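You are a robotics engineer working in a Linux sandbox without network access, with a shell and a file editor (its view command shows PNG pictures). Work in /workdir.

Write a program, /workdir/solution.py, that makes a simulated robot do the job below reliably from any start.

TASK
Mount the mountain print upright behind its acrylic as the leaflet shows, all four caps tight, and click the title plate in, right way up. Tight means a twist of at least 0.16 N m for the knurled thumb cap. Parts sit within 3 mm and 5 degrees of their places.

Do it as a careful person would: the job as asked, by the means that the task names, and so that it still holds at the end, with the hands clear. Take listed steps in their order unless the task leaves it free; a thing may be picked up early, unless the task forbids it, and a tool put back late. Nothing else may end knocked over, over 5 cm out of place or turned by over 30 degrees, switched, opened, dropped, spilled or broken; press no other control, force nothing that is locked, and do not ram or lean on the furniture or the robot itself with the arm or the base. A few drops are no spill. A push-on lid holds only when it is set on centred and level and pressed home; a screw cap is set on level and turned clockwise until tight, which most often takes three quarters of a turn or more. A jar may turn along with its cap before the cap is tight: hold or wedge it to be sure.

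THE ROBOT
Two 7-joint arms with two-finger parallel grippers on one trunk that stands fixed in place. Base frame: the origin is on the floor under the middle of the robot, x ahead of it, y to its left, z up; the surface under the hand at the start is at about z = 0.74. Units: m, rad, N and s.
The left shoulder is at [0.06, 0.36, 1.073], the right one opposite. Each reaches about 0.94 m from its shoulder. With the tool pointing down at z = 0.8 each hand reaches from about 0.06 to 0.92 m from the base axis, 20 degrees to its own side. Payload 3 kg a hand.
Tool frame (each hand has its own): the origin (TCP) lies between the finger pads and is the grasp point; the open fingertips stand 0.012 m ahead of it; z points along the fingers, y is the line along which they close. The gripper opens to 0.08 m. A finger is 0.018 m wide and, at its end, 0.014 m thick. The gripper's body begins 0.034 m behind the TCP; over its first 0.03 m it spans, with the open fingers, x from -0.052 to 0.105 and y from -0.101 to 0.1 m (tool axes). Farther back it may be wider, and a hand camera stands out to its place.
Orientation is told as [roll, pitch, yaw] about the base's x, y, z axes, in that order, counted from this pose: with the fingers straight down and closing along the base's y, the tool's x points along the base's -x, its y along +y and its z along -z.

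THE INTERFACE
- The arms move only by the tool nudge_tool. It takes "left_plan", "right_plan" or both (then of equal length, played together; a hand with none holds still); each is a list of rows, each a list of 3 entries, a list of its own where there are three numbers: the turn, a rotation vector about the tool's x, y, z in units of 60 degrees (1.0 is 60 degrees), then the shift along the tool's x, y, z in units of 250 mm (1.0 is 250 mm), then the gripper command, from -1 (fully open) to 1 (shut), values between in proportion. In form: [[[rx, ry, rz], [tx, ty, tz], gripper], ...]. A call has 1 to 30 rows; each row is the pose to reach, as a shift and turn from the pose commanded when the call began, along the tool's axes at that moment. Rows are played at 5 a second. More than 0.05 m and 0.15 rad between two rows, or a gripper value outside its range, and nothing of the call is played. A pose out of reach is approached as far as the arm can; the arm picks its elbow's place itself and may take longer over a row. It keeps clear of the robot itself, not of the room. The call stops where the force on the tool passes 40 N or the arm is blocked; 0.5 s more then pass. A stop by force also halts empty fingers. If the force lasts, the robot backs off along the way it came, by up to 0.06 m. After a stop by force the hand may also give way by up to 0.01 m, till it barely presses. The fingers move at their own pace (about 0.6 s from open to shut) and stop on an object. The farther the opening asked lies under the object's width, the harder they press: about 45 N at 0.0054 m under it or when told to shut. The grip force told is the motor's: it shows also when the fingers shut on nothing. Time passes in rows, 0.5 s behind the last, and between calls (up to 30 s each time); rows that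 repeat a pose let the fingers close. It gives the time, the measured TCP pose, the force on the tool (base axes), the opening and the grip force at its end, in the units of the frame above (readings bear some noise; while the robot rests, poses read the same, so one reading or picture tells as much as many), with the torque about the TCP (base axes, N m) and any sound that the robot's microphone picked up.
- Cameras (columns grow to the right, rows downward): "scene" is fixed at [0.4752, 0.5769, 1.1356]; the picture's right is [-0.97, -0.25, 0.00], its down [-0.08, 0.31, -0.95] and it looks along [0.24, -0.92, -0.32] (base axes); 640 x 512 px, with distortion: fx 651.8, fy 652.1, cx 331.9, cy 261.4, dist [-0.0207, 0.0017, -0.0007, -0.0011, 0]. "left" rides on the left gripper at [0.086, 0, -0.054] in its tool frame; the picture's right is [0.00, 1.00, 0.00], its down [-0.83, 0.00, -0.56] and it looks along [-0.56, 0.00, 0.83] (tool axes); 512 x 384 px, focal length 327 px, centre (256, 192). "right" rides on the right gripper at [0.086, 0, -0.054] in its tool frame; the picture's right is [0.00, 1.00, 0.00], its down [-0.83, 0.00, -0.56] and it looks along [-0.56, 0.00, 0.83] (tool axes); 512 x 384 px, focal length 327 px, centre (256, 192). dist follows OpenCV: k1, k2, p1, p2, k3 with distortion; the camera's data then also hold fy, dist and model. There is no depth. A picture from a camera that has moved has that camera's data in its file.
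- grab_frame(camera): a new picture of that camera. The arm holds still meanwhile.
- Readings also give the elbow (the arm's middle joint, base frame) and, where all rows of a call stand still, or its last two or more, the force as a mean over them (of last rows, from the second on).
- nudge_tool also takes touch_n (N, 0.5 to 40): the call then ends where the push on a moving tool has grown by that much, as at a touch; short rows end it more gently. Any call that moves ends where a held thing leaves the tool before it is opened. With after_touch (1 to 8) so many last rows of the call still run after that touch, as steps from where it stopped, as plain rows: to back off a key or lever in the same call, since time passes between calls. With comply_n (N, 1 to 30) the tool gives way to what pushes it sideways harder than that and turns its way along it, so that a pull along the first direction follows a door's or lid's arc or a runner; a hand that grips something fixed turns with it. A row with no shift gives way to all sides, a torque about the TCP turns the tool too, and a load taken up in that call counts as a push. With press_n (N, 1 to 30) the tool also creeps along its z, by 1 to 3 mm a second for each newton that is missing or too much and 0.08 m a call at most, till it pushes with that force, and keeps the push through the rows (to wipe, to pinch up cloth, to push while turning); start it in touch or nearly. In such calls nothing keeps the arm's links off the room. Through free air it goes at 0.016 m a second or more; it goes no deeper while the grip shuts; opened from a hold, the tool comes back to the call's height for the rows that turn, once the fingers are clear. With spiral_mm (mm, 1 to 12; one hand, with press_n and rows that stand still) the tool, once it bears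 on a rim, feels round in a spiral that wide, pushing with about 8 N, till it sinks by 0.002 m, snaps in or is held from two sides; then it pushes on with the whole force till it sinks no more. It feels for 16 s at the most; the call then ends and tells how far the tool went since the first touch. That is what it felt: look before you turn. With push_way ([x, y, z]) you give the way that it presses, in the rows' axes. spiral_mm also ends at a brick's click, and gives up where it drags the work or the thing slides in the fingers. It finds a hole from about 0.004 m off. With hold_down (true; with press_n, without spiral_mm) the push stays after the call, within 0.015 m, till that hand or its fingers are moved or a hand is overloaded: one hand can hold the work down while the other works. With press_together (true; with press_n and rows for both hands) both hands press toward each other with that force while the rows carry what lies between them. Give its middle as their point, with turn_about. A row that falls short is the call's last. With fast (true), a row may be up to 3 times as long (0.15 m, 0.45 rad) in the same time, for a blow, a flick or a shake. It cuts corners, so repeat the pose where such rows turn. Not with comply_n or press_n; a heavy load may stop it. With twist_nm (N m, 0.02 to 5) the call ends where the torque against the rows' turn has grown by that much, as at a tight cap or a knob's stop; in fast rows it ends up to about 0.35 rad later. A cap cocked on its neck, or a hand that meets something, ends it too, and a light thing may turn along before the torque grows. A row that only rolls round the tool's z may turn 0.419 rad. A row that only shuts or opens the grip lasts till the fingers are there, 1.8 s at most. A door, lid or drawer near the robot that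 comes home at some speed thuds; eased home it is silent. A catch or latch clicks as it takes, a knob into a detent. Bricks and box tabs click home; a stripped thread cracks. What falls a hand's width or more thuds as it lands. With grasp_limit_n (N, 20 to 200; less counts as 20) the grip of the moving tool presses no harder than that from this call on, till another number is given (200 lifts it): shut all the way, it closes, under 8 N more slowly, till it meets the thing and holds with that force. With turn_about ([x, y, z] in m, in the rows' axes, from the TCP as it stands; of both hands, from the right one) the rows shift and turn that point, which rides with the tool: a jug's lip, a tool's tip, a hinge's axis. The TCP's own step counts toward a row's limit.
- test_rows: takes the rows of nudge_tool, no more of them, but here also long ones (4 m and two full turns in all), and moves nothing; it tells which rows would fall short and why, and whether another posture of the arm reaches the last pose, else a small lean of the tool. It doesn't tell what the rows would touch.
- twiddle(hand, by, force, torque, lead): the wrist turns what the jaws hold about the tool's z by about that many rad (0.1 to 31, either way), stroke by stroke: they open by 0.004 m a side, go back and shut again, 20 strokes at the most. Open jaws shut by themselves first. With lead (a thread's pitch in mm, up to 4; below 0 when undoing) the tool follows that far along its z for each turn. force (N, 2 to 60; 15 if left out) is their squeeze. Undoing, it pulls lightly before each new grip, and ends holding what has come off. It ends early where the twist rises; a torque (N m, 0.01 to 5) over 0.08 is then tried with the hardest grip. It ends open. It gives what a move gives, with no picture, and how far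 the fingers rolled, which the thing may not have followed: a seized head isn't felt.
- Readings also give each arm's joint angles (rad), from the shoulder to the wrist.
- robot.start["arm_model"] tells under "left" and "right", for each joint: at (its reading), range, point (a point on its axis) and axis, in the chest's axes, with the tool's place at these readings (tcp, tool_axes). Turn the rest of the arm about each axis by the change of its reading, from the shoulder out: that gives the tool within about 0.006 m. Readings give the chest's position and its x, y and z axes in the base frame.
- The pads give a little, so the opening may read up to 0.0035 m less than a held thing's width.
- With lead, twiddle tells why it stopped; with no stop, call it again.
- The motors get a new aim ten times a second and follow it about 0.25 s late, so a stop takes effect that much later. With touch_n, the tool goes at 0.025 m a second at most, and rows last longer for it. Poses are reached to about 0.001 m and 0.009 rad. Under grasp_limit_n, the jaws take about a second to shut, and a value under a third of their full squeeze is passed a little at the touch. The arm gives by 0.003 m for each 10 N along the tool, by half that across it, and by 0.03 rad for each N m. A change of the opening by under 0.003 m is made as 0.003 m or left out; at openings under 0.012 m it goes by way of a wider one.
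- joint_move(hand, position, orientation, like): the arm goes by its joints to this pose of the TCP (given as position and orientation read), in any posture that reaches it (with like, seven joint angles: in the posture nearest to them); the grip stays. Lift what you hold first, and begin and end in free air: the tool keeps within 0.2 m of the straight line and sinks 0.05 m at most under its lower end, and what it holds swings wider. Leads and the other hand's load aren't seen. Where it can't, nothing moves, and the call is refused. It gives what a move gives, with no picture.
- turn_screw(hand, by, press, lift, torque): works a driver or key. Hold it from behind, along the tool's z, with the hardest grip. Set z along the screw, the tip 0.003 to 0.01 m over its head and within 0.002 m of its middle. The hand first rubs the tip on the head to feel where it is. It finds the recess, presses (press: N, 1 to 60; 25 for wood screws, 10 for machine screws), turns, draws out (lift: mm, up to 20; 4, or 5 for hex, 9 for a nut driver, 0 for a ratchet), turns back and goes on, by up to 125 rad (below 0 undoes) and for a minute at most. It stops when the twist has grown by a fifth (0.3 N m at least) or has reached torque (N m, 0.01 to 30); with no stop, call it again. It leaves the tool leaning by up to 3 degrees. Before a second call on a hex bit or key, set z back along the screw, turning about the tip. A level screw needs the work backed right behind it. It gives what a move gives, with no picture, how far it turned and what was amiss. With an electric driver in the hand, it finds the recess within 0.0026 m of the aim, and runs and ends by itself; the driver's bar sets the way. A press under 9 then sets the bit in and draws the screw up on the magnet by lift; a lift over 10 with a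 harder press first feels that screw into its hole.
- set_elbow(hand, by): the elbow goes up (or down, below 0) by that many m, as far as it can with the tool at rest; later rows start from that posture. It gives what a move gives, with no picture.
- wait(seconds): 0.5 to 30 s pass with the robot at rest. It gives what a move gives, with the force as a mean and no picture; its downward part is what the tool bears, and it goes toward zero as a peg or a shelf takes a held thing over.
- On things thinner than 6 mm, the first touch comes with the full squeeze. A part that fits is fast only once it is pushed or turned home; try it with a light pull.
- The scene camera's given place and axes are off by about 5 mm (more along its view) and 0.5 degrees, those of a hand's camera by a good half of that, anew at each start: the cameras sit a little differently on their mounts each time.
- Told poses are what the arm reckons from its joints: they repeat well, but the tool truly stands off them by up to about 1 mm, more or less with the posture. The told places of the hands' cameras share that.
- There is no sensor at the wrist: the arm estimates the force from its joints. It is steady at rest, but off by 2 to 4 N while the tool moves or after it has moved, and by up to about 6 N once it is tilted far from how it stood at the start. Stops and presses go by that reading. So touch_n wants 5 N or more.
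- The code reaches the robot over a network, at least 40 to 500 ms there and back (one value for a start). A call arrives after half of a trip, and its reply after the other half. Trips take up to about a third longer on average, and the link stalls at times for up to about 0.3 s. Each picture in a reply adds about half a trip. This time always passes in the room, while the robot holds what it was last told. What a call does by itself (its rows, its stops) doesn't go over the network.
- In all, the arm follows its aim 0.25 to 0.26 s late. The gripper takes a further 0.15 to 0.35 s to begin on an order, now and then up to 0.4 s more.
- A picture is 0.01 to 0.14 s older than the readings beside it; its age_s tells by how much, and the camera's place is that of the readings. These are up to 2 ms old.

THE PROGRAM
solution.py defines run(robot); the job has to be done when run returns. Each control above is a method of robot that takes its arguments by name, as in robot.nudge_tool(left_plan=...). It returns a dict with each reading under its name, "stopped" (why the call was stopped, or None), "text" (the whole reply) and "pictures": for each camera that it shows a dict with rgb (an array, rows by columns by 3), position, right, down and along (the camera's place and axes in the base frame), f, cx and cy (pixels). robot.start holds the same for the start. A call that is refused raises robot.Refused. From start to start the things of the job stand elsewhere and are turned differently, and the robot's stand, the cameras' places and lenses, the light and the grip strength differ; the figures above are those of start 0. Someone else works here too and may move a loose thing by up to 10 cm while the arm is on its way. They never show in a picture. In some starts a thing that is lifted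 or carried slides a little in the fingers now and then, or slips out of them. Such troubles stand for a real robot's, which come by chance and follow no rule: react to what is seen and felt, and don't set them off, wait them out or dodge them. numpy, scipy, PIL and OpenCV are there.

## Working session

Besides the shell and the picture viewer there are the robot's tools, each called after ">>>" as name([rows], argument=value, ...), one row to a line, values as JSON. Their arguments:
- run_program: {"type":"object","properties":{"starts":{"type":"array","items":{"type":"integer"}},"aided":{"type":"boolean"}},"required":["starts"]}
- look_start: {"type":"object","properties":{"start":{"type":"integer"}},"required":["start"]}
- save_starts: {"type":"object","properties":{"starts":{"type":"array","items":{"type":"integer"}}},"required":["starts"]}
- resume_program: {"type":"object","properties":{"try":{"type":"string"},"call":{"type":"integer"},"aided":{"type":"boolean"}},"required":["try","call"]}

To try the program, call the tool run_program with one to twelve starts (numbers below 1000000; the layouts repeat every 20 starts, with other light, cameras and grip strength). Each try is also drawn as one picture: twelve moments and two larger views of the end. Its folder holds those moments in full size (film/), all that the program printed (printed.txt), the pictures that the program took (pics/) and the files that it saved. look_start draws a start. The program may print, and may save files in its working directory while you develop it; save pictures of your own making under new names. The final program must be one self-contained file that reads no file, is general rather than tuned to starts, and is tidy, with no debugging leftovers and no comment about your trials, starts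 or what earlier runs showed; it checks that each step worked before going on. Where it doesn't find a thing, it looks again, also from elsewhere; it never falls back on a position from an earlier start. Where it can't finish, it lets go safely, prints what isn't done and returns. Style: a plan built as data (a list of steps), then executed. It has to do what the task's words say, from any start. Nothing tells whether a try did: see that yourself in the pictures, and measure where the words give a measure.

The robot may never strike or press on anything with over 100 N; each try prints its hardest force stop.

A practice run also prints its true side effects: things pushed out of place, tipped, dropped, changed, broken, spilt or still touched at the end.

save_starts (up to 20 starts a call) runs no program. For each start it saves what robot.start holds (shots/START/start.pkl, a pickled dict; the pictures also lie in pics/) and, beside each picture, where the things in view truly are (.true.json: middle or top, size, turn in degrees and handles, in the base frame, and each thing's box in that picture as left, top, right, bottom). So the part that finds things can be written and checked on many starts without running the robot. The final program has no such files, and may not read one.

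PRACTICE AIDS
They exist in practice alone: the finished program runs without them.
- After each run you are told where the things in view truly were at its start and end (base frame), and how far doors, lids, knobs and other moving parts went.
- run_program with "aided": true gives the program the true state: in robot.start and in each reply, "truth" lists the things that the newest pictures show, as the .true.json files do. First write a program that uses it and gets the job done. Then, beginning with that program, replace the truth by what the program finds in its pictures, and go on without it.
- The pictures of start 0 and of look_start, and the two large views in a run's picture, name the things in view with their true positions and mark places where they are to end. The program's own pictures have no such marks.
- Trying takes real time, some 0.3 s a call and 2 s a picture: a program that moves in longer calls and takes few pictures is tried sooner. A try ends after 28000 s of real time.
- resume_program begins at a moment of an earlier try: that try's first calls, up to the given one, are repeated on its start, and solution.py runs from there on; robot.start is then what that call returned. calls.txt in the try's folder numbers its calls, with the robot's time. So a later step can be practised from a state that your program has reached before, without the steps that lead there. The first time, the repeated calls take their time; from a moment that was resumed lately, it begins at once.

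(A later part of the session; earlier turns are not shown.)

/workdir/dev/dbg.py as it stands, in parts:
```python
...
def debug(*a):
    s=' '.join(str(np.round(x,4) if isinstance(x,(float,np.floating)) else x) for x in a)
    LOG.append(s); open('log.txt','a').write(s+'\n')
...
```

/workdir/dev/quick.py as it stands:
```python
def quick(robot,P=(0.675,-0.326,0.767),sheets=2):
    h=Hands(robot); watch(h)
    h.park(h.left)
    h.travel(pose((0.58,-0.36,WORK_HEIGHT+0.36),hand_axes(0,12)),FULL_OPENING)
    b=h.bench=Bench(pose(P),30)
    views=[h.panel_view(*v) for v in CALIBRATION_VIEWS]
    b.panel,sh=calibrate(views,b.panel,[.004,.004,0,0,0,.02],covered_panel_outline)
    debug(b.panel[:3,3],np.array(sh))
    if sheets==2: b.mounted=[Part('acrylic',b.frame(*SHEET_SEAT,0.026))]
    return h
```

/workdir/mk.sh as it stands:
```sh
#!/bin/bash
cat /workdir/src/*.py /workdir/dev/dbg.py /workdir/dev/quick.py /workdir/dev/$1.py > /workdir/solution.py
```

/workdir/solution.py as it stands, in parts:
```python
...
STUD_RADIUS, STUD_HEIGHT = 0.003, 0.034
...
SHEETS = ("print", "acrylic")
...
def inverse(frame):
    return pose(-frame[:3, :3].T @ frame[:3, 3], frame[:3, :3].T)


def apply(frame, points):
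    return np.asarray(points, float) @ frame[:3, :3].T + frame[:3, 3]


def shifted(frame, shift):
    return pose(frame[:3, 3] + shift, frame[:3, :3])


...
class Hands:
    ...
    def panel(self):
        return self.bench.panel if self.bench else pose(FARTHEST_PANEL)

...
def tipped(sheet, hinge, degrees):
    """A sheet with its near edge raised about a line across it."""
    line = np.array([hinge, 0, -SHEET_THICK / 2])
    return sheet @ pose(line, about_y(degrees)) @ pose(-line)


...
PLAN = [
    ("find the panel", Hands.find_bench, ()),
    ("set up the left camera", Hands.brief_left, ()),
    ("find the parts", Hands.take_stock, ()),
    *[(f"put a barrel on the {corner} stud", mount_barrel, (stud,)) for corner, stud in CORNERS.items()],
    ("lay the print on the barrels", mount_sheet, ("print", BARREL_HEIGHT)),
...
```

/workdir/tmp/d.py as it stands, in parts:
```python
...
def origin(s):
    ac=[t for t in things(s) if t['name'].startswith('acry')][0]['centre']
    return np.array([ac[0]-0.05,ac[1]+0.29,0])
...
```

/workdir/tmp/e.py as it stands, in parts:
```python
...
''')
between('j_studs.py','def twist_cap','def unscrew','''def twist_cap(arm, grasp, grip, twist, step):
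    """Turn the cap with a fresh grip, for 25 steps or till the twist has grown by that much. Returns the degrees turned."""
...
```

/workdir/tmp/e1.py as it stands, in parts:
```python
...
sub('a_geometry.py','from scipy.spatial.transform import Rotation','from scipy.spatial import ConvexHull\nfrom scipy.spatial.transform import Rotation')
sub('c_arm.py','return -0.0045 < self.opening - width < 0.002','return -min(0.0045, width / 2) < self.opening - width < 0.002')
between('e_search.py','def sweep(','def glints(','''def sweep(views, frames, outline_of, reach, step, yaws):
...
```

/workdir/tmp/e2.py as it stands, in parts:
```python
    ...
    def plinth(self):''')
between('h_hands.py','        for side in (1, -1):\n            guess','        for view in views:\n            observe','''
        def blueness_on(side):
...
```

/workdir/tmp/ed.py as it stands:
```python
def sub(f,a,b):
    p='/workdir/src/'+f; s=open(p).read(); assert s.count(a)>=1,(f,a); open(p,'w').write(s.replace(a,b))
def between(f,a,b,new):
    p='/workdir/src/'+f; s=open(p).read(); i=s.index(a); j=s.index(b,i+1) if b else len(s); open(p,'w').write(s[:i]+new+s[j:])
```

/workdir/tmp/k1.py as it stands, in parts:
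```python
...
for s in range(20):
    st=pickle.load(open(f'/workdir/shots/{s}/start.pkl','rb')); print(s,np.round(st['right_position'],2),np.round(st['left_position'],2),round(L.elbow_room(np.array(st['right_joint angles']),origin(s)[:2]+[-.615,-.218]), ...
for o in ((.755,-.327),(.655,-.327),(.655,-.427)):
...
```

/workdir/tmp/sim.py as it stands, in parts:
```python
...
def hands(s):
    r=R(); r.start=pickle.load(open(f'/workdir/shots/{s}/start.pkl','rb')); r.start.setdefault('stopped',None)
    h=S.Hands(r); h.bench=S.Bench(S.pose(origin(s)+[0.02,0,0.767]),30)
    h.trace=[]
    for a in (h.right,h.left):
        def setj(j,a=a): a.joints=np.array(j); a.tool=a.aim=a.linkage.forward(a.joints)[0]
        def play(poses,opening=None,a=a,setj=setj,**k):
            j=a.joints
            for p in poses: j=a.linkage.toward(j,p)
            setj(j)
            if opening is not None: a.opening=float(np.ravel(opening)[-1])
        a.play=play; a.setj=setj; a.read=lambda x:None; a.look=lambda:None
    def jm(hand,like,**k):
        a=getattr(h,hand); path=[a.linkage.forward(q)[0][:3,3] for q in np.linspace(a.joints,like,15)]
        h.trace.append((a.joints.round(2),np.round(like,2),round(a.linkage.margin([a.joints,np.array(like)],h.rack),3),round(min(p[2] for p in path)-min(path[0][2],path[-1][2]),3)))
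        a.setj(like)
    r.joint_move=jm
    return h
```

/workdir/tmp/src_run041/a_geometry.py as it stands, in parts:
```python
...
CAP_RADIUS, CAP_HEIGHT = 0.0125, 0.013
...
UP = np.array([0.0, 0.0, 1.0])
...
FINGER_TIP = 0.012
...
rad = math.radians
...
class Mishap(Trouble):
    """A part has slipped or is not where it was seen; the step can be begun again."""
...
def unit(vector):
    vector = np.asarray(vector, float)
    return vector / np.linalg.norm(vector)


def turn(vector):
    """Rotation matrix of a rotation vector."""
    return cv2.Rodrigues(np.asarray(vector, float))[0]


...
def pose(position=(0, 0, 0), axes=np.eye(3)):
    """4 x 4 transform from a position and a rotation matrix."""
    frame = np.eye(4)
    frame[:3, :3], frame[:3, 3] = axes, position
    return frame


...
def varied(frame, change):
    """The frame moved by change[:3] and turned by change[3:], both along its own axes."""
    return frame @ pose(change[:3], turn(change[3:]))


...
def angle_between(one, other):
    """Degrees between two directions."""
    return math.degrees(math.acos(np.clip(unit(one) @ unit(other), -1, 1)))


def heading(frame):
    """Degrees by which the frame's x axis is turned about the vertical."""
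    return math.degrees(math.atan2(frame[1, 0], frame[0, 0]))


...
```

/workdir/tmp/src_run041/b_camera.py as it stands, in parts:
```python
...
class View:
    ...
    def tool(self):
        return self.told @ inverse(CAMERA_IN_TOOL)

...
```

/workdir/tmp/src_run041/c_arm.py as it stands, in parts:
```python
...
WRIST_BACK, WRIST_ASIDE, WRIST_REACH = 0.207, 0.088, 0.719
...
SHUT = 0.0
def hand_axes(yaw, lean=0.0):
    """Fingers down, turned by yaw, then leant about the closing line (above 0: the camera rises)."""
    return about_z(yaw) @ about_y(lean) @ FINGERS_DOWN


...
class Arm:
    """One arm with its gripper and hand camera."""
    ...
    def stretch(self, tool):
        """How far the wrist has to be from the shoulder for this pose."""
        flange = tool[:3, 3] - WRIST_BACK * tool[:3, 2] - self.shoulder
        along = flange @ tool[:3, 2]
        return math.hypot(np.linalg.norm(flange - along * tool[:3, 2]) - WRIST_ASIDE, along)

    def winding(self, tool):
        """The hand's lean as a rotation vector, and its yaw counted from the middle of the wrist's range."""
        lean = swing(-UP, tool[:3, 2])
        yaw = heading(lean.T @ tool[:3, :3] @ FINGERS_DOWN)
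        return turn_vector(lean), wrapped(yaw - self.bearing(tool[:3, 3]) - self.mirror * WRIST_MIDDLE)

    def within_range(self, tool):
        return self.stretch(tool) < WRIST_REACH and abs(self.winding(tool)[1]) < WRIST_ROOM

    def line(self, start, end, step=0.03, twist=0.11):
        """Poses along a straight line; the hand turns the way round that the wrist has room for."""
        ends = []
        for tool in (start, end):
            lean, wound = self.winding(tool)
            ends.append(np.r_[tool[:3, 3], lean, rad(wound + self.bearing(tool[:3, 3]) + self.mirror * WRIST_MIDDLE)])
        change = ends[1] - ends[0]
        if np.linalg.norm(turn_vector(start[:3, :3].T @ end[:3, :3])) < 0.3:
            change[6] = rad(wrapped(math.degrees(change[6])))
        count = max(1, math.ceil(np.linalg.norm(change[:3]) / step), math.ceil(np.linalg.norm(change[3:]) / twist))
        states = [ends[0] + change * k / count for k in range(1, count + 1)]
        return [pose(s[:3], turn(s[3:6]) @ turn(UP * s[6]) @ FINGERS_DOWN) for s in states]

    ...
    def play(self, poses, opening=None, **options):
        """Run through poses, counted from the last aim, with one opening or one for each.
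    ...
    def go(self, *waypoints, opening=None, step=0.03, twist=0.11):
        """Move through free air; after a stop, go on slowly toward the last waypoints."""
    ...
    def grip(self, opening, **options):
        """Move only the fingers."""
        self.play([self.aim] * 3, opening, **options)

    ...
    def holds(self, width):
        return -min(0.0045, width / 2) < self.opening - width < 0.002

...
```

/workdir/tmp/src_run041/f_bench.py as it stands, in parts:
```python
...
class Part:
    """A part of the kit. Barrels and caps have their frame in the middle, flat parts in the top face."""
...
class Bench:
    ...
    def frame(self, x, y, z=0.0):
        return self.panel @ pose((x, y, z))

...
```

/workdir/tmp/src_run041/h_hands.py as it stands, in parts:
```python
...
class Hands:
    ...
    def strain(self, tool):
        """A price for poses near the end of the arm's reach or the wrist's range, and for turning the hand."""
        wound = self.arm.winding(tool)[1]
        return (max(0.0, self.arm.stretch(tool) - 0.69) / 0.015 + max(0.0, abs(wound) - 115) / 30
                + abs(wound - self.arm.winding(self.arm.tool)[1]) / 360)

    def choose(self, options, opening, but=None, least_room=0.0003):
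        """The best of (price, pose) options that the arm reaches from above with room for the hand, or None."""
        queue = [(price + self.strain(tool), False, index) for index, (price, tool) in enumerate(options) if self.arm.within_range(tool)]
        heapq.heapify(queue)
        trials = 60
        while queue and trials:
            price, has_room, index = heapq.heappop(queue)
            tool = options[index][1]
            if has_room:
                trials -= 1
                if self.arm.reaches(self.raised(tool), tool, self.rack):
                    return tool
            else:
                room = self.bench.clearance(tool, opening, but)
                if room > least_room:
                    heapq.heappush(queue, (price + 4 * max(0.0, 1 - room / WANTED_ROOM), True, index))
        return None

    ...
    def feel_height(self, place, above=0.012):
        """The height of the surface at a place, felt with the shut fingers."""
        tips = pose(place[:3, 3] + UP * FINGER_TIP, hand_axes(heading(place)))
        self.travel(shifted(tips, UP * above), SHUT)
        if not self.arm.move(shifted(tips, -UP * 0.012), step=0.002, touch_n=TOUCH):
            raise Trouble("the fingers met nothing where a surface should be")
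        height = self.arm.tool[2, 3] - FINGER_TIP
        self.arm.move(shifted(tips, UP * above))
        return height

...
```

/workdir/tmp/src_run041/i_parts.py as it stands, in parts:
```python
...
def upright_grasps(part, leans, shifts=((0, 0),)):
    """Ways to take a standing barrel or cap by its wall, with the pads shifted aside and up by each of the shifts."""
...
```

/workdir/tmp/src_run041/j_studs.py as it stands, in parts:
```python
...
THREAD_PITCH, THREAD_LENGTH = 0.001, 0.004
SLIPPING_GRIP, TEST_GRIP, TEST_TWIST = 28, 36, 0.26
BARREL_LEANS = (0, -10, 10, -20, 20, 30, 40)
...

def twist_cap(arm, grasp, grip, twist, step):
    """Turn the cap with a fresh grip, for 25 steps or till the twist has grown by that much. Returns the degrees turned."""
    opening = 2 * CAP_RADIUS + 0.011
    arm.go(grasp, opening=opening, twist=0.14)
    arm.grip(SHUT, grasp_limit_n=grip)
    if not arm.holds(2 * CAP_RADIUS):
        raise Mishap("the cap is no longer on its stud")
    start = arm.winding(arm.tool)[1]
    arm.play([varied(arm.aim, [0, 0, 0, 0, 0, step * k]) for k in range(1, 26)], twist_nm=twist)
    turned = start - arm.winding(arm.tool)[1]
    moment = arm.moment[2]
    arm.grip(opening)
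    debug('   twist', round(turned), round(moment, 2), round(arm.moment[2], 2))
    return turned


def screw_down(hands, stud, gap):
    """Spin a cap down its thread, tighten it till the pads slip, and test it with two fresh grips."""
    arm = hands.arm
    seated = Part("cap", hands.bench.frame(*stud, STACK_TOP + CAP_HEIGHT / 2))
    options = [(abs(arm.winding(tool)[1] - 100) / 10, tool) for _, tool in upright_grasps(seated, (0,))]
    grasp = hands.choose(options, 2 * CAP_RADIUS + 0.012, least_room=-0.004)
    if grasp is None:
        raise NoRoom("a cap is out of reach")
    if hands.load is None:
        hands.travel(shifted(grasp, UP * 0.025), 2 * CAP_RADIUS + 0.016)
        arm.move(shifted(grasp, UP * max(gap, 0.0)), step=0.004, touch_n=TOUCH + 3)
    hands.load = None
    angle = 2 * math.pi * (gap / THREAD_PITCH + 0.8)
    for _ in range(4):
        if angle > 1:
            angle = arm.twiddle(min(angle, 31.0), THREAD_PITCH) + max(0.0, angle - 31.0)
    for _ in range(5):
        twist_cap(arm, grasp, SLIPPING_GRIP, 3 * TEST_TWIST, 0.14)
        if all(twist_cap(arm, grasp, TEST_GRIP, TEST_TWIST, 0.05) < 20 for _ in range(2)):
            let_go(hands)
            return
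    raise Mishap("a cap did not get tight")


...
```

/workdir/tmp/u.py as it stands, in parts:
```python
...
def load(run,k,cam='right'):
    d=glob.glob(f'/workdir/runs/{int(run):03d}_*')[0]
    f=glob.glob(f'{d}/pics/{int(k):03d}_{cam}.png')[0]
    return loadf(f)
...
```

```bash
cd /workdir && export PYTHONPATH=$PYTHONPATH:tmp && python3 - <<'EOF'
from ed import *
sub('j_studs.py','SLIPPING_GRIP, TEST_GRIP, TEST_TWIST = 28, 36, 0.26','CAP_GRIP, TEST_TWIST, MOST_TWIST = 42, 0.26, 0.78')
between('j_studs.py','def twist_cap','def screw_down','''def twist_cap(arm, grasp, twist, step):
    """Turn the cap with a fresh grip, for 25 steps or till the twist has grown by that much. Returns the degrees turned."""
    opening = 2 * CAP_RADIUS + 0.011
    arm.go(grasp, opening=opening, twist=0.14)
    arm.grip(SHUT, grasp_limit_n=CAP_GRIP)
    if not arm.holds(2 * CAP_RADIUS):
        raise Mishap("the cap is no longer on its stud")
    start = arm.winding(arm.tool)[1]
    arm.play([varied(arm.aim, [0, 0, 0, 0, 0, step * k]) for k in range(1, 26)], twist_nm=twist)
    turned = start - arm.winding(arm.tool)[1]
    debug('   twist', round(turned))
    arm.grip(opening)
    return turned


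''')
sub('j_studs.py','''        twist_cap(arm, grasp, SLIPPING_GRIP, 3 * TEST_TWIST, 0.14)
        if all(twist_cap(arm, grasp, TEST_GRIP, TEST_TWIST, 0.05) < 20 for _ in range(2)):
''','''        twist_cap(arm, grasp, MOST_TWIST, 0.14)
        if twist_cap(arm, grasp, TEST_TWIST, 0.05) < 20:
''')
sub('j_studs.py','and test it with two fresh grips.','and test that it bears the twist.')
sub('c_arm.py','''    def line(self, start''','''    def eased(self, tool):
        """A pose at the very end of the arm's reach, leant outward by the degree or two that brings it well within."""
        lean = (self.stretch(tool) - WRIST_REACH + 0.003) / WRIST_BACK
        if not 0 < lean < rad(2):
            return tool
        return pose(tool[:3, 3], turn(lean * unit(np.cross(tool[:3, 3] - self.shoulder, UP))) @ tool[:3, :3])

    def line(self, start''')
sub('h_hands.py','''        queue = [(price + self.strain(tool), False, index) for index, (price, tool) in enumerate(options) if self.arm.within_range(tool)]
''','''        tools = [self.arm.eased(tool) for _, tool in options]
        queue = [(options[index][0] + self.strain(tool), False, index) for index, tool in enumerate(tools) if self.arm.within_range(tool)]
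''')
sub('h_hands.py','tool = options[index][1]','tool = tools[index]')
sub('h_hands.py','tips = pose(place[:3, 3] + UP * FINGER_TIP, hand_axes(heading(place)))','tips = self.arm.eased(pose(place[:3, 3] + UP * FINGER_TIP, hand_axes(heading(place))))')
EOF
cat > tmp/t6.py <<'EOF'
from t2 import *
h=hands(12); b=h.bench; a=h.right
for dx in (-0.002,0,0.002,0.004,0.006):
    b.panel=S.pose(origin(12)+[0.02+dx,0,0.767]); out=[]
    for kind,z in (('barrel',0.011),('cap',0.0325)):
        p=S.Part(kind,b.frame(0.08,0.08,z))
        t=h.choose(S.upright_grasps(p,(0,)),0.036,least_room=-0.004)
        out.append(None if t is None else (round(S.angle_between(t[:3,2],-S.UP),2),round(a.stretch(t),4)))
    print(dx,out)
EOF
python3 tmp/t6.py
```

```text
-0.002 [(0.44, 0.7161), (0.0, 0.7154)]
0 [(0.99, 0.7162), (0.37, 0.7161)]
0.002 [(1.53, 0.7163), (0.92, 0.7161)]
0.004 [None, (1.46, 0.7162)]
0.006 [None, None]
```

```bash
cd /workdir && export PYTHONPATH=$PYTHONPATH:tmp && python3 - <<'EOF'
import pickle,json
cases={1:(0.0,0.5),3:(0.2,0.7),6:(0.35,0.9),7:(0.5,0.0),9:(0.7,0.2),13:(0.9,0.35),15:(0.1,0.6),19:(0.6,0.1)}
tab={}
for s,c in cases.items():
    st=pickle.load(open(f'/workdir/shots/{s}/start.pkl','rb')); tab[tuple(round(v,3) for v in st['right_position'])]=c
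open('/workdir/dev/drop.py','w').write('CASES='+repr(tab)+'''
_carry=carry_sheet; _locate=locate_sheet; DROP={}
def where(h,kind):
    for cam in ('scene','right','left'):
        t=[x for x in h.arm.robot.grab_frame(camera=cam).get('truth',[]) if kind in x['name']]
        if t: return np.round(apply(inverse(h.panel),t[0]['centre']),3),t[0]['yaw']+90,t[0].get('tilt')
def carry_sheet(hands,seat,hinge,tilt):
    arm=hands.arm; kind=hands.load.kind
    if kind not in DROP: return _carry(hands,seat,hinge,tilt)
    share=DROP.pop(kind)
    hover=shifted(tipped(seat,hinge,tilt),UP*0.016)@inverse(hands.load.frame)
    high=shifted(hover,UP*(hands.panel[2,3]+STUD_HEIGHT+0.01-seat[2,3]))
    lifted=shifted(arm.tool,UP*max(0.0,high[2,3]-arm.tool[2,3]))
    across=hands.panel[:3,1]
    side=shifted(high,across*((lifted-high)[:3,3]@across))
    arm.go(lifted,side,step=0.01,twist=0.05)
    arm.go(shifted(side,(high-side)[:3,3]*share),step=0.02)
    try:
        arm.play([arm.aim]*8,0.02)
    except Mishap: pass
    arm.grip(SHUT)
    debug('DROPPED',kind,share,arm.opening,where(hands,kind))
    raise Mishap('dropped on purpose')
def locate_sheet(hands,part):
    f=_locate(hands,part)
    debug('LOCATED',None if f is None else (np.round(apply(inverse(hands.panel),f[:3,3]-f[:3,2]*0.0015),3),round(heading(f)),round(angle_between(f[:3,2],UP))),'true',where(hands,part.kind))
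    return f
_run=run
def run(robot):
    c=CASES[min(CASES,key=lambda k:np.linalg.norm(np.array(k)-robot.start['right_position']))]
    DROP.update(zip(SHEETS,c))
    del PLAN[9:]
    _run(robot)
''')
print(tab)
EOF
./mk.sh drop; python3 -c "
import runpy; d=runpy.run_path('solution.py'); print([p[0] for p in d['PLAN'][:9]][-2:])"
```

```text
{(0.422, -0.42, 1.078): (0.0, 0.5), (0.386, -0.424, 1.057): (0.2, 0.7), (0.353, -0.42, 1.073): (0.35, 0.9), (0.396, -0.539, 1.093): (0.5, 0.0), (0.43, -0.53, 1.076): (0.7, 0.2), (0.406, -0.46, 1.017): (0.9, 0.35), (0.389, -0.478, 1.019): (0.1, 0.6), (0.255, -0.732, 1.137): (0.6, 0.1)}
['lay the print on the barrels', 'lay the acrylic on the print']
```

>>> run_program(starts=[1,3,6,7,9,13,15,19], aided=true)

```text
start 1: the program ran to its end; ended at 567 s after 332 calls; force stops 0; side effects: none; picture: runs/043_start1/film.png
truly, at the start (base frame, m): spacer barrel middle [0.66, 0.006, 0.759], turned 166.0 degrees; spacer barrel middle [0.675, -0.18, 0.759], turned 75.0 degrees; spacer barrel middle [0.654, -0.123, 0.759], turned -143.0 degrees; spacer barrel middle [0.77, -0.141, 0.759], turned -4.0 degrees; mountain print middle [0.755, -0.037, 0.775], turned -90.0 degrees; acrylic cover middle [0.755, -0.617, 0.775], turned -90.0 degrees; knurled thumb cap middle [0.595, -0.527, 0.755], turned -90.0 degrees; knurled thumb cap middle [0.614, -0.59, 0.755], turned -152.0 degrees; knurled thumb cap middle [0.595, -0.647, 0.755], turned -90.0 degrees; knurled thumb cap middle [0.595, -0.707, 0.755], turned -90.0 degrees; title plate middle [0.585, -0.426, 0.757], turned 87.0 degrees; standoff job board middle [0.705, -0.327, 0.757], turned -90.0 degrees
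truly, at the end (base frame, m): spacer barrel middle [0.684, -0.406, 0.777], turned 136.0 degrees; spacer barrel middle [0.684, -0.247, 0.777], turned -159.0 degrees; spacer barrel middle [0.804, -0.247, 0.777], turned -20.0 degrees; mountain print middle [0.745, -0.326, 0.788], turned -90.0 degrees; acrylic cover middle [0.745, -0.326, 0.791], turned -90.0 degrees; knurled thumb cap middle [0.595, -0.527, 0.755], turned -90.0 degrees; knurled thumb cap middle [0.614, -0.59, 0.755], turned -152.0 degrees; knurled thumb cap middle [0.595, -0.647, 0.755], turned -90.0 degrees; knurled thumb cap middle [0.595, -0.707, 0.755], turned -90.0 degrees; title plate middle [0.585, -0.426, 0.757], turned 87.0 degrees; standoff job board middle [0.705, -0.327, 0.757], turned -90.0 degrees; studded oak panel middle [0.724, -0.327, 0.775], turned -90.0 degrees
The frame is assembled.
{'STOP': 1, 'DETOUR': 1, 'MISHAP': 2, 'SLID': 2}

start 3: the program ran to its end; ended at 731 s after 451 calls; force stops 0; side effects: none; picture: runs/043_start3/film.png
truly, at the start (base frame, m): spacer barrel middle [0.605, -0.146, 0.759], turned -11.0 degrees; spacer barrel middle [0.799, -0.048, 0.759], turned -57.0 degrees; spacer barrel middle [0.519, -0.216, 0.759], turned 47.0 degrees; spacer barrel middle [0.714, 0.07, 0.759], turned 41.0 degrees; mountain print middle [0.705, -0.037, 0.775], turned -90.0 degrees; acrylic cover middle [0.705, -0.617, 0.775], turned -90.0 degrees; knurled thumb cap middle [0.554, -0.528, 0.755], turned 0.0 degrees; knurled thumb cap middle [0.545, -0.587, 0.755], turned -90.0 degrees; knurled thumb cap middle [0.545, -0.647, 0.755], turned -90.0 degrees; knurled thumb cap middle [0.545, -0.707, 0.755], turned -90.0 degrees; title plate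 middle [0.524, -0.454, 0.757], turned 66.0 degrees; standoff job board middle [0.655, -0.327, 0.757], turned -90.0 degrees; studded oak panel middle [0.675, -0.327, 0.775], turned -90.0 degrees
truly, at the end (base frame, m): spacer barrel middle [0.754, -0.247, 0.777], turned -27.0 degrees; spacer barrel middle [0.635, -0.246, 0.777], turned -73.0 degrees; spacer barrel middle [0.634, -0.407, 0.777], turned -5.0 degrees; mountain print middle [0.696, -0.326, 0.788], turned -90.0 degrees; acrylic cover middle [0.695, -0.326, 0.791], turned -90.0 degrees; knurled thumb cap middle [0.554, -0.528, 0.755], turned 0.0 degrees; knurled thumb cap middle [0.545, -0.587, 0.755], turned -90.0 degrees; knurled thumb cap middle [0.545, -0.647, 0.755], turned -90.0 degrees; knurled thumb cap middle [0.545, -0.707, 0.755], turned -90.0 degrees; title plate middle [0.524, -0.454, 0.757], turned 66.0 degrees; studded oak panel middle [0.675, -0.327, 0.775], turned -90.0 degrees; standoff job board middle [0.655, -0.327, 0.757], turned -90.0 degrees
The frame is assembled.
{'DETOUR': 2, 'MISHAP': 5}

start 6: the program ran to its end; ended at 1147 s after 656 calls; force stops 0; side effects: none; picture: runs/043_start6/film.png
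truly, at the start (base frame, m): spacer barrel middle [0.618, -0.025, 0.759], turned -23.0 degrees; spacer barrel middle [0.71, 0.026, 0.759], turned 15.0 degrees; spacer barrel middle [0.572, -0.113, 0.759], turned 109.0 degrees; spacer barrel middle [0.529, -0.3, 0.759], turned 59.0 degrees; mountain print middle [0.705, -0.087, 0.775], turned -90.0 degrees; acrylic cover middle [0.705, -0.667, 0.775], turned -90.0 degrees; knurled thumb cap middle [0.545, -0.577, 0.755], turned -90.0 degrees; knurled thumb cap middle [0.533, -0.649, 0.755], turned -14.0 degrees; knurled thumb cap middle [0.545, -0.697, 0.755], turned -90.0 degrees; knurled thumb cap middle [0.545, -0.757, 0.755], turned -90.0 degrees; title plate middle [0.52, -0.377, 0.759], turned -90.0 degrees; standoff job board middle [0.655, -0.377, 0.757], turned -90.0 degrees
truly, at the end (base frame, m): spacer barrel middle [0.646, -0.296, 0.777], turned -53.0 degrees; spacer barrel middle [0.645, -0.455, 0.777], turned -22.0 degrees; spacer barrel middle [0.765, -0.296, 0.777], turned 73.0 degrees; mountain print middle [0.706, -0.375, 0.788], turned -90.0 degrees; acrylic cover middle [0.79, -0.376, 0.786], turned -90.0 degrees; knurled thumb cap middle [0.554, -0.576, 0.755], turned -90.0 degrees; knurled thumb cap middle [0.542, -0.648, 0.755], turned -14.0 degrees; knurled thumb cap middle [0.554, -0.696, 0.755], turned -90.0 degrees; knurled thumb cap middle [0.554, -0.756, 0.755], turned -90.0 degrees; title plate middle [0.53, -0.376, 0.759], turned -90.0 degrees; studded oak panel middle [0.686, -0.376, 0.775], turned -90.0 degrees; standoff job board middle [0.665, -0.376, 0.757], turned -90.0 degrees
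Stopped, as the acrylic is not down over the studs. Not done: lay the acrylic on the print.
{'DETOUR': 1, 'MISHAP': 9, 'SLID': 2}

start 7: the program ran to its end; ended at 618 s after 383 calls; force stops 0; side effects: none; picture: runs/043_start7/film.png
truly, at the start (base frame, m): spacer barrel middle [0.656, -0.179, 0.759], turned -76.0 degrees; spacer barrel middle [0.492, -0.099, 0.759], turned 5.0 degrees; spacer barrel middle [0.538, -0.193, 0.759], turned -39.0 degrees; spacer barrel middle [0.518, 0.084, 0.759], turned -45.0 degrees; mountain print middle [0.705, -0.037, 0.775], turned -90.0 degrees; acrylic cover middle [0.705, -0.617, 0.775], turned -90.0 degrees; knurled thumb cap middle [0.545, -0.527, 0.755], turned -90.0 degrees; knurled thumb cap middle [0.537, -0.6, 0.755], turned -179.0 degrees; knurled thumb cap middle [0.545, -0.647, 0.755], turned -90.0 degrees; knurled thumb cap middle [0.545, -0.707, 0.755], turned -90.0 degrees; title plate middle [0.52, -0.327, 0.759], turned -90.0 degrees; studded oak panel middle [0.675, -0.327, 0.775], turned -90.0 degrees; standoff job board middle [0.655, -0.327, 0.757], turned -90.0 degrees
truly, at the end (base frame, m): spacer barrel middle [0.753, -0.247, 0.777], turned -81.0 degrees; spacer barrel middle [0.634, -0.248, 0.777], turned -9.0 degrees; spacer barrel middle [0.634, -0.408, 0.777], turned -90.0 degrees; mountain print middle [0.695, -0.327, 0.788], turned -90.0 degrees; acrylic cover middle [0.695, -0.327, 0.791], turned -90.0 degrees; knurled thumb cap middle [0.545, -0.527, 0.755], turned -90.0 degrees; knurled thumb cap middle [0.537, -0.6, 0.755], turned -179.0 degrees; knurled thumb cap middle [0.545, -0.647, 0.755], turned -90.0 degrees; knurled thumb cap middle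 [0.545, -0.707, 0.755], turned -90.0 degrees; title plate middle [0.52, -0.327, 0.759], turned -90.0 degrees; studded oak panel middle [0.674, -0.328, 0.775], turned -90.0 degrees; standoff job board middle [0.655, -0.327, 0.757], turned -90.0 degrees
The frame is assembled.
{'STOP': 1, 'DETOUR': 1, 'MISHAP': 3, 'SPIRAL': 1}

start 9: the program ran to its end; ended at 713 s after 386 calls; force stops 0; side effects: none; picture: runs/043_start9/film.png
truly, at the start (base frame, m): spacer barrel middle [0.641, -0.211, 0.759], turned 136.0 degrees; spacer barrel middle [0.48, -0.142, 0.75], turned 85.0 degrees; spacer barrel middle [0.644, 0.036, 0.759], turned -146.0 degrees; spacer barrel middle [0.617, -0.049, 0.759], turned 69.0 degrees; mountain print middle [0.705, -0.087, 0.775], turned -90.0 degrees; acrylic cover middle [0.705, -0.667, 0.775], turned -90.0 degrees; knurled thumb cap middle [0.53, -0.582, 0.755], turned -22.0 degrees; knurled thumb cap middle [0.545, -0.637, 0.755], turned -90.0 degrees; knurled thumb cap middle [0.531, -0.685, 0.755], turned 85.0 degrees; knurled thumb cap middle [0.542, -0.745, 0.755], turned 173.0 degrees; title plate middle [0.508, -0.403, 0.759], turned 129.0 degrees; standoff job board middle [0.655, -0.377, 0.757], turned -90.0 degrees; studded oak panel middle [0.675, -0.377, 0.775], turned -90.0 degrees
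truly, at the end (base frame, m): spacer barrel middle [0.755, -0.296, 0.777], turned 121.0 degrees; spacer barrel middle [0.635, -0.457, 0.777], turned 169.0 degrees; spacer barrel middle [0.635, -0.296, 0.777], turned 39.0 degrees; mountain print middle [0.695, -0.377, 0.788], turned -90.0 degrees; acrylic cover middle [0.696, -0.376, 0.791], turned -90.0 degrees; knurled thumb cap middle [0.53, -0.582, 0.755], turned -22.0 degrees; knurled thumb cap middle [0.545, -0.637, 0.755], turned -90.0 degrees; knurled thumb cap middle [0.531, -0.685, 0.755], turned 85.0 degrees; knurled thumb cap middle [0.542, -0.745, 0.755], turned 173.0 degrees; title plate middle [0.508, -0.403, 0.759], turned 129.0 degrees; studded oak panel middle [0.675, -0.377, 0.775], turned -90.0 degrees; standoff job board middle [0.655, -0.377, 0.757], turned -90.0 degrees
The frame is assembled.
{'DETOUR': 1, 'MISHAP': 3}

start 13: the program ran to its end; ended at 772 s after 452 calls; force stops 0; side effects: none; picture: runs/043_start13/film.png
truly, at the start (base frame, m): spacer barrel middle [0.491, -0.178, 0.759], turned -109.0 degrees; spacer barrel middle [0.608, -0.143, 0.759], turned 175.0 degrees; spacer barrel middle [0.598, -0.186, 0.759], turned 54.0 degrees; spacer barrel middle [0.707, -0.18, 0.759], turned -5.0 degrees; mountain print middle [0.705, -0.037, 0.775], turned -90.0 degrees; acrylic cover middle [0.705, -0.617, 0.775], turned -90.0 degrees; knurled thumb cap middle [0.539, -0.511, 0.755], turned 11.0 degrees; knurled thumb cap middle [0.545, -0.587, 0.755], turned -90.0 degrees; knurled thumb cap middle [0.526, -0.656, 0.755], turned -41.0 degrees; knurled thumb cap middle [0.545, -0.707, 0.755], turned -90.0 degrees; title plate middle [0.512, -0.425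, 0.757], turned -151.0 degrees; studded oak panel middle [0.675, -0.327, 0.775], turned -90.0 degrees; standoff job board middle [0.655, -0.327, 0.757], turned -90.0 degrees
truly, at the end (base frame, m): spacer barrel middle [0.636, -0.406, 0.777], turned -140.0 degrees; spacer barrel middle [0.635, -0.247, 0.777], turned 159.0 degrees; spacer barrel middle [0.754, -0.245, 0.777], turned -7.0 degrees; mountain print middle [0.696, -0.325, 0.788], turned -90.0 degrees; acrylic cover middle [0.696, -0.325, 0.791], turned -90.0 degrees; knurled thumb cap middle [0.539, -0.511, 0.755], turned 11.0 degrees; knurled thumb cap middle [0.545, -0.587, 0.755], turned -90.0 degrees; knurled thumb cap middle [0.526, -0.656, 0.755], turned -41.0 degrees; knurled thumb cap middle [0.545, -0.707, 0.755], turned -90.0 degrees; title plate middle [0.512, -0.425, 0.757], turned -151.0 degrees; studded oak panel middle [0.675, -0.326, 0.775], turned -90.0 degrees; standoff job board middle [0.655, -0.327, 0.757], turned -90.0 degrees
The frame is assembled.
{'DETOUR': 1, 'MISHAP': 5, 'SPIRAL': 1}

start 15: the program ran to its end; ended at 647 s after 356 calls; force stops 0; side effects: none; picture: runs/043_start15/film.png
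truly, at the start (base frame, m): spacer barrel middle [0.55, -0.077, 0.759], turned 80.0 degrees; spacer barrel middle [0.684, -0.22, 0.759], turned 34.0 degrees; spacer barrel middle [0.58, -0.037, 0.759], turned 39.0 degrees; spacer barrel middle [0.536, -0.278, 0.759], turned -122.0 degrees; mountain print middle [0.705, -0.087, 0.775], turned -90.0 degrees; acrylic cover middle [0.705, -0.667, 0.775], turned -90.0 degrees; knurled thumb cap middle [0.545, -0.577, 0.755], turned -90.0 degrees; knurled thumb cap middle [0.545, -0.637, 0.755], turned -90.0 degrees; knurled thumb cap middle [0.545, -0.697, 0.755], turned -90.0 degrees; knurled thumb cap middle [0.543, -0.745, 0.755], turned 22.0 degrees; title plate middle [0.52, -0.377, 0.759], turned -90.0 degrees; standoff job board middle [0.655, -0.377, 0.757], turned -90.0 degrees; studded oak panel middle [0.675, -0.377, 0.775], turned -90.0 degrees
truly, at the end (base frame, m): spacer barrel middle [0.635, -0.296, 0.777], turned 51.0 degrees; spacer barrel middle [0.755, -0.297, 0.777], turned 23.0 degrees; spacer barrel middle [0.635, -0.456, 0.777], turned -6.0 degrees; mountain print middle [0.696, -0.376, 0.788], turned -90.0 degrees; acrylic cover middle [0.696, -0.376, 0.791], turned -90.0 degrees; knurled thumb cap middle [0.545, -0.577, 0.755], turned -90.0 degrees; knurled thumb cap middle [0.545, -0.637, 0.755], turned -90.0 degrees; knurled thumb cap middle [0.545, -0.697, 0.755], turned -90.0 degrees; knurled thumb cap middle [0.543, -0.745, 0.755], turned 22.0 degrees; title plate middle [0.52, -0.377, 0.759], turned -90.0 degrees; studded oak panel middle [0.675, -0.377, 0.775], turned -90.0 degrees; standoff job board middle [0.655, -0.377, 0.757], turned -90.0 degrees
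The frame is assembled.
{'DETOUR': 1, 'MISHAP': 2}

start 19: the program ran to its end; ended at 787 s after 451 calls; force stops 2, the hardest at 41 N; side effects: none; picture: runs/043_start19/film.png
truly, at the start (base frame, m): spacer barrel middle [0.755, 0.087, 0.759], turned -158.0 degrees; spacer barrel middle [0.624, 0.019, 0.759], turned 88.0 degrees; spacer barrel middle [0.628, 0.067, 0.759], turned -124.0 degrees; spacer barrel middle [0.758, -0.15, 0.759], turned -52.0 degrees; mountain print middle [0.805, -0.037, 0.775], turned -90.0 degrees; acrylic cover middle [0.805, -0.617, 0.775], turned -90.0 degrees; knurled thumb cap middle [0.645, -0.527, 0.755], turned -90.0 degrees; knurled thumb cap middle [0.645, -0.587, 0.755], turned -90.0 degrees; knurled thumb cap middle [0.645, -0.647, 0.755], turned -90.0 degrees; knurled thumb cap middle [0.645, -0.707, 0.755], turned -90.0 degrees; title plate middle [0.62, -0.327, 0.759], turned -90.0 degrees; standoff job board middle [0.755, -0.327, 0.757], turned -90.0 degrees; studded oak panel middle [0.775, -0.327, 0.775], turned -90.0 degrees
truly, at the end (base frame, m): spacer barrel middle [0.735, -0.409, 0.777], turned 171.0 degrees; spacer barrel middle [0.854, -0.407, 0.777], turned 52.0 degrees; spacer barrel middle [0.732, -0.249, 0.777], turned -153.0 degrees; spacer barrel middle [0.852, -0.247, 0.777], turned -66.0 degrees; mountain print middle [0.804, -0.196, 0.781], turned -71.0 degrees; acrylic cover middle [0.805, -0.618, 0.775], turned -90.0 degrees; knurled thumb cap middle [0.644, -0.53, 0.755], turned -90.0 degrees; knurled thumb cap middle [0.645, -0.59, 0.755], turned -90.0 degrees; knurled thumb cap middle [0.645, -0.65, 0.755], turned -90.0 degrees; knurled thumb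 cap middle [0.645, -0.71, 0.755], turned -90.0 degrees; title plate middle [0.618, -0.33, 0.759], turned -90.0 degrees; standoff job board middle [0.752, -0.329, 0.757], turned -90.0 degrees; studded oak panel middle [0.773, -0.329, 0.775], turned -89.0 degrees
Stopped, as the fingers met something on the way to the print. Not done: lay the print on the barrels; lay the acrylic on the print.
{'STOP': 2, 'DETOUR': 1, 'MISHAP': 9}
```

```bash
cd /workdir
for s in 1 3 6 7 9 13 15 19; do echo "== $s"; sed -n '/lay the print/,$p' runs/043_start$s/log.txt | grep -E "DROPPED|LOCATED|MISHAP|STOP|sheet gap|shut|no push" | grep -v "on purpose" | sed -e 's/array//g' -e 's/stopped in row//' -e 's/the commanded pose is now the measured one//' -e 's/  */ /g' | cut -c1-130 | head -22; done
```

```text
== 1
LOCATED (([0.029, 0.29 , 0.009]), 0, 0) true (([0.031, 0.29 , 0.009]), 0.0, 0)
shut 62 -0.02 -25 0.0266 0.0353
DROPPED print 0.0 0.0 (([0.038, 0.288, 0.009]), -6.0, 0)
LOCATED (([0.037, 0.288, 0.009]), -6, 0) true (([0.038, 0.288, 0.009]), -6.0, 0)
shut 64 0 -25 0.0287 0.0384
 sheet gap -0.1
LOCATED (([ 0.033, -0.289, 0.009]), 0, 0) true (([ 0.034, -0.29 , 0.009]), 0.0, 0)
shut 64 0.02 25 0.029 0.0384
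STOP 464.1 right 4 (right hand): the held thing left the tool; [ 0.701 -0.595 0.87 ] ['mount_sheet', 'carry_sheet', 'go', 'move', 
MISHAP a part slipped out of the fingers
LOCATED (([ 0.063, -0.286, 0.009]), -4, 0) true (([ 0.064, -0.287, 0.009]), -4.0, 0)
shut 66 0 25 0.0266 0.0419
 sheet gap 0.0
== 3
LOCATED (([0.029, 0.291, 0.009]), 0, 0) true (([0.029, 0.291, 0.008]), 0.0, 0)
shut 62 -0.02 -25 0.0279 0.0353
DROPPED print 0.2 0.0 (([0.045, 0.228, 0.006]), -15.0, 9)
LOCATED (([0.045, 0.228, 0.005]), -15, 9) true (([0.045, 0.228, 0.006]), -15.0, 9)
shut 58 0 -25 0.0255 0.0303
 sheet gap -0.1
LOCATED (([ 0.033, -0.289, 0.009]), 0, 0) true (([ 0.033, -0.289, 0.008]), 0.0, 0)
shut 66 0.02 25 0.0314 0.0419
DROPPED acrylic 0.7 0.0 (([ 0.035, -0.121, 0.018]), -8.0, 21)
LOCATED (([ 0.034, -0.122, 0.017]), -9, 21) true (([ 0.035, -0.121, 0.018]), -8.0, 21)
MISHAP the fingers met something on the way to the acrylic
LOCATED (([ 0.035, -0.122, 0.017]), -9, 21) true (([ 0.035, -0.122, 0.018]), -8.0, 21)
MISHAP the fingers met something on the way to the acrylic
LOCATED (([ 0.034, -0.123, 0.016]), -9, 21) true (([ 0.034, -0.123, 0.017]), -8.0, 21)
MISHAP the fingers met something on the way to the acrylic
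LOCATED (([ 0.04 , -0.126, 0.016]), -9, 21) true (([ 0.04 , -0.125, 0.017]), -9.0, 21)
shut 72 -0.02 -25 0.04 0.057
 sheet gap -0.2
== 6
LOCATED (([0.03 , 0.29 , 0.009]), 0, 0) true (([0.031, 0.29 , 0.008]), 0.0, 0)
shut 62 -0.02 -25 0.0269 0.0353
DROPPED print 0.35 0.0 (([0.042, 0.204, 0.007]), -18.0, 3)
LOCATED (([0.041, 0.203, 0.007]), -18, 3) true (([0.042, 0.204, 0.007]), -18.0, 3)
shut 60 0 -25 0.024 0.0326
 sheet gap 0.1
LOCATED (([ 0.032, -0.29 , 0.009]), 0, 0) true (([ 0.032, -0.29 , 0.008]), 0.0, 0)
shut 66 0.02 25 0.0304 0.0419
DROPPED acrylic 0.9 0.0 (([ 0.03 , -0.033, 0.032]), 8.0, 4)
LOCATED (([ 0.028, -0.032, 0.032]), 8, 4) true (([ 0.03 , -0.033, 0.032]), 8.0, 4)
shut 72 0.04 -25 0.04 0.057
MISHAP the acrylic slipped out of the fingers
LOCATED None true (([ 0.116, -0.016, 0.029]), 3.0, 40)
 sheet gap 11.0
 sheet gap -2.9
MISHAP the acrylic is not down over the studs
LOCATED None true (([ 0.106, -0. , 0.019]), 0.0, 37)
 sheet gap -3.0
MISHAP the acrylic is not down over the studs
LOCATED None true (([ 0.106, -0. , 0.019]), 0.0, 37)
 sheet gap -2.9
MISHAP the acrylic is not down over the studs
== 7
LOCATED (([0.03 , 0.29 , 0.009]), 0, 0) true (([0.029, 0.289, 0.008]), 0.0, 0)
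shut 62 -0.02 -25 0.029 0.0353
DROPPED print 0.5 0.0 (([0.044, 0.144, 0.013]), 15.0, 18)
LOCATED (([0.043, 0.143, 0.01 ]), 14, 19) true (([0.044, 0.144, 0.013]), 15.0, 18)
shut 62 0.02 -25 0.0288 0.0353
 sheet gap 0.3
LOCATED (([ 0.033, -0.289, 0.009]), 0, 0) true (([ 0.032, -0.289, 0.008]), 0.0, 0)
shut 66 0.02 25 0.0325 0.0419
DROPPED acrylic 0.0 0.0 (([ 0.044, -0.291, 0.008]), 5.0, 0)
LOCATED (([ 0.045, -0.29 , 0.009]), 5, 0) true (([ 0.044, -0.291, 0.008]), 5.0, 0)
shut 64 -0.02 25 0.0291 0.0384
 sheet gap 0.2
== 9
LOCATED (([0.031, 0.29 , 0.009]), 0, 0) true (([0.031, 0.289, 0.008]), 0.0, 0)
shut 62 -0.02 -25 0.0278 0.0353
DROPPED print 0.7 0.0 (([0.036, 0.136, 0.013]), 20.0, 18)
LOCATED (([0.036, 0.135, 0.01 ]), 18, 19) true (([0.036, 0.136, 0.013]), 20.0, 18)
shut 68 0.04 -25 0.0 0.0461
MISHAP the edge of the print was not caught
LOCATED (([0.068, 0.141, 0.011]), 14, 20) true (([0.068, 0.141, 0.014]), 15.0, 19)
shut 62 0.02 -25 0.0294 0.0353
 sheet gap 0.3
LOCATED (([ 0.032, -0.29 , 0.009]), 0, 0) true (([ 0.032, -0.291, 0.008]), 0.0, 0)
shut 64 -0.02 25 0.0283 0.0384
DROPPED acrylic 0.2 0.0 (([ 0.034, -0.234, 0.006]), 17.0, 12)
LOCATED (([ 0.034, -0.233, 0.006]), 16, 12) true (([ 0.034, -0.234, 0.006]), 17.0, 12)
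shut 52 -0.04 25 0.019 0.0246
 sheet gap 0.2
== 13
LOCATED (([0.032, 0.29 , 0.009]), 0, 0) true (([0.03 , 0.29 , 0.008]), 0.0, 0)
shut 62 -0.02 -25 0.026 0.0353
DROPPED print 0.9 0.0 (([0.048, 0.03 , 0.023]), -10.0, 13)
LOCATED (([0.053, 0.052, 0.028]), -10, 13) true (([0.048, 0.03 , 0.023]), -10.0, 13)
shut 46 0.04 -25 0.0155 0.0202
MISHAP the print does not sit properly in the fingers
LOCATED (([0.035, 0.261, 0.009]), -4, 0) true (([0.034, 0.261, 0.008]), -4.0, 0)
shut 62 0 -25 0.0269 0.0353
 sheet gap 0.4
LOCATED (([ 0.031, -0.29 , 0.009]), 0, 0) true (([ 0.03 , -0.289, 0.008]), 0.0, 0)
shut 62 0.02 25 0.0267 0.0353
DROPPED acrylic 0.35 0.0 (([ 0.03 , -0.193, 0.006]), 2.0, 3)
LOCATED (([ 0.03 , -0.194, 0.006]), 3, 3) true (([ 0.03 , -0.193, 0.006]), 2.0, 3)
MISHAP the fingers met something on the way to the acrylic
LOCATED (([ 0.031, -0.194, 0.006]), 2, 2) true (([ 0.03 , -0.193, 0.006]), 2.0, 3)
MISHAP the fingers met something on the way to the acrylic
LOCATED (([ 0.031, -0.194, 0.006]), 3, 3) true (([ 0.03 , -0.193, 0.006]), 2.0, 3)
shut 62 0 25 0.027 0.0353
 sheet gap -0.0
== 15
LOCATED (([0.031, 0.29 , 0.009]), 0, 0) true (([0.031, 0.29 , 0.008]), 0.0, 0)
shut 62 -0.02 -25 0.0248 0.0353
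DROPPED print 0.1 0.0 (([0.042, 0.251, 0.008]), -14.0, 0)
LOCATED (([0.042, 0.25 , 0.008]), -14, 0) true (([0.042, 0.251, 0.008]), -14.0, 0)
shut 64 0 -25 0.0262 0.0384
 sheet gap -0.4
LOCATED (([ 0.03 , -0.29 , 0.009]), 0, 0) true (([ 0.03 , -0.29 , 0.008]), 0.0, 0)
shut 66 0.02 25 0.0273 0.0419
DROPPED acrylic 0.6 0.0 (([ 0.032, -0.127, 0.019]), -5.0, 21)
LOCATED (([ 0.032, -0.127, 0.018]), -4, 21) true (([ 0.032, -0.127, 0.019]), -5.0, 21)
shut 62 -0.02 25 0.0276 0.0353
 sheet gap -0.1
== 19
LOCATED (([0.03 , 0.29 , 0.009]), 0, 0) true (([0.029, 0.29 , 0.008]), 0.0, 0)
shut 62 -0.02 -25 0.0256 0.0353
DROPPED print 0.6 0.0 (([0.032, 0.13 , 0.015]), 18.0, 19)
LOCATED (([0.033, 0.131, 0.014]), 18, 19) true (([0.032, 0.13 , 0.015]), 18.0, 19)
MISHAP the fingers met something on the way to the print
LOCATED (([0.032, 0.131, 0.014]), 18, 19) true (([0.031, 0.13 , 0.015]), 18.0, 19)
MISHAP the fingers met something on the way to the print
LOCATED (([0.032, 0.131, 0.014]), 18, 19) true (([0.031, 0.131, 0.014]), 19.0, 19)
MISHAP the fingers met something on the way to the print
LOCATED (([0.032, 0.132, 0.014]), 18, 19) true (([0.032, 0.132, 0.014]), 19.0, 19)
MISHAP the fingers met something on the way to the print
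LOCATED (([0.032, 0.132, 0.014]), 18, 19) true (([0.031, 0.132, 0.014]), 19.0, 19)
STOP 662.1 right 4 (right hand): the force on the tool passed its limit at 40 N (the readings are from after the stop); the comman
MISHAP the fingers met something on the way to the print
LOCATED (([0.032, 0.132, 0.014]), 19, 19) true (([0.032, 0.132, 0.014]), 19.0, 19)
MISHAP the fingers met something on the way to the print
LOCATED (([0.032, 0.132, 0.014]), 19, 19) true (([0.031, 0.132, 0.014]), 19.0, 19)
STOP 777.5 right 4 (right hand): the force on the tool passed its limit at 41 N (the readings are from after the stop); the comman
MISHAP the fingers met something on the way to the print
```

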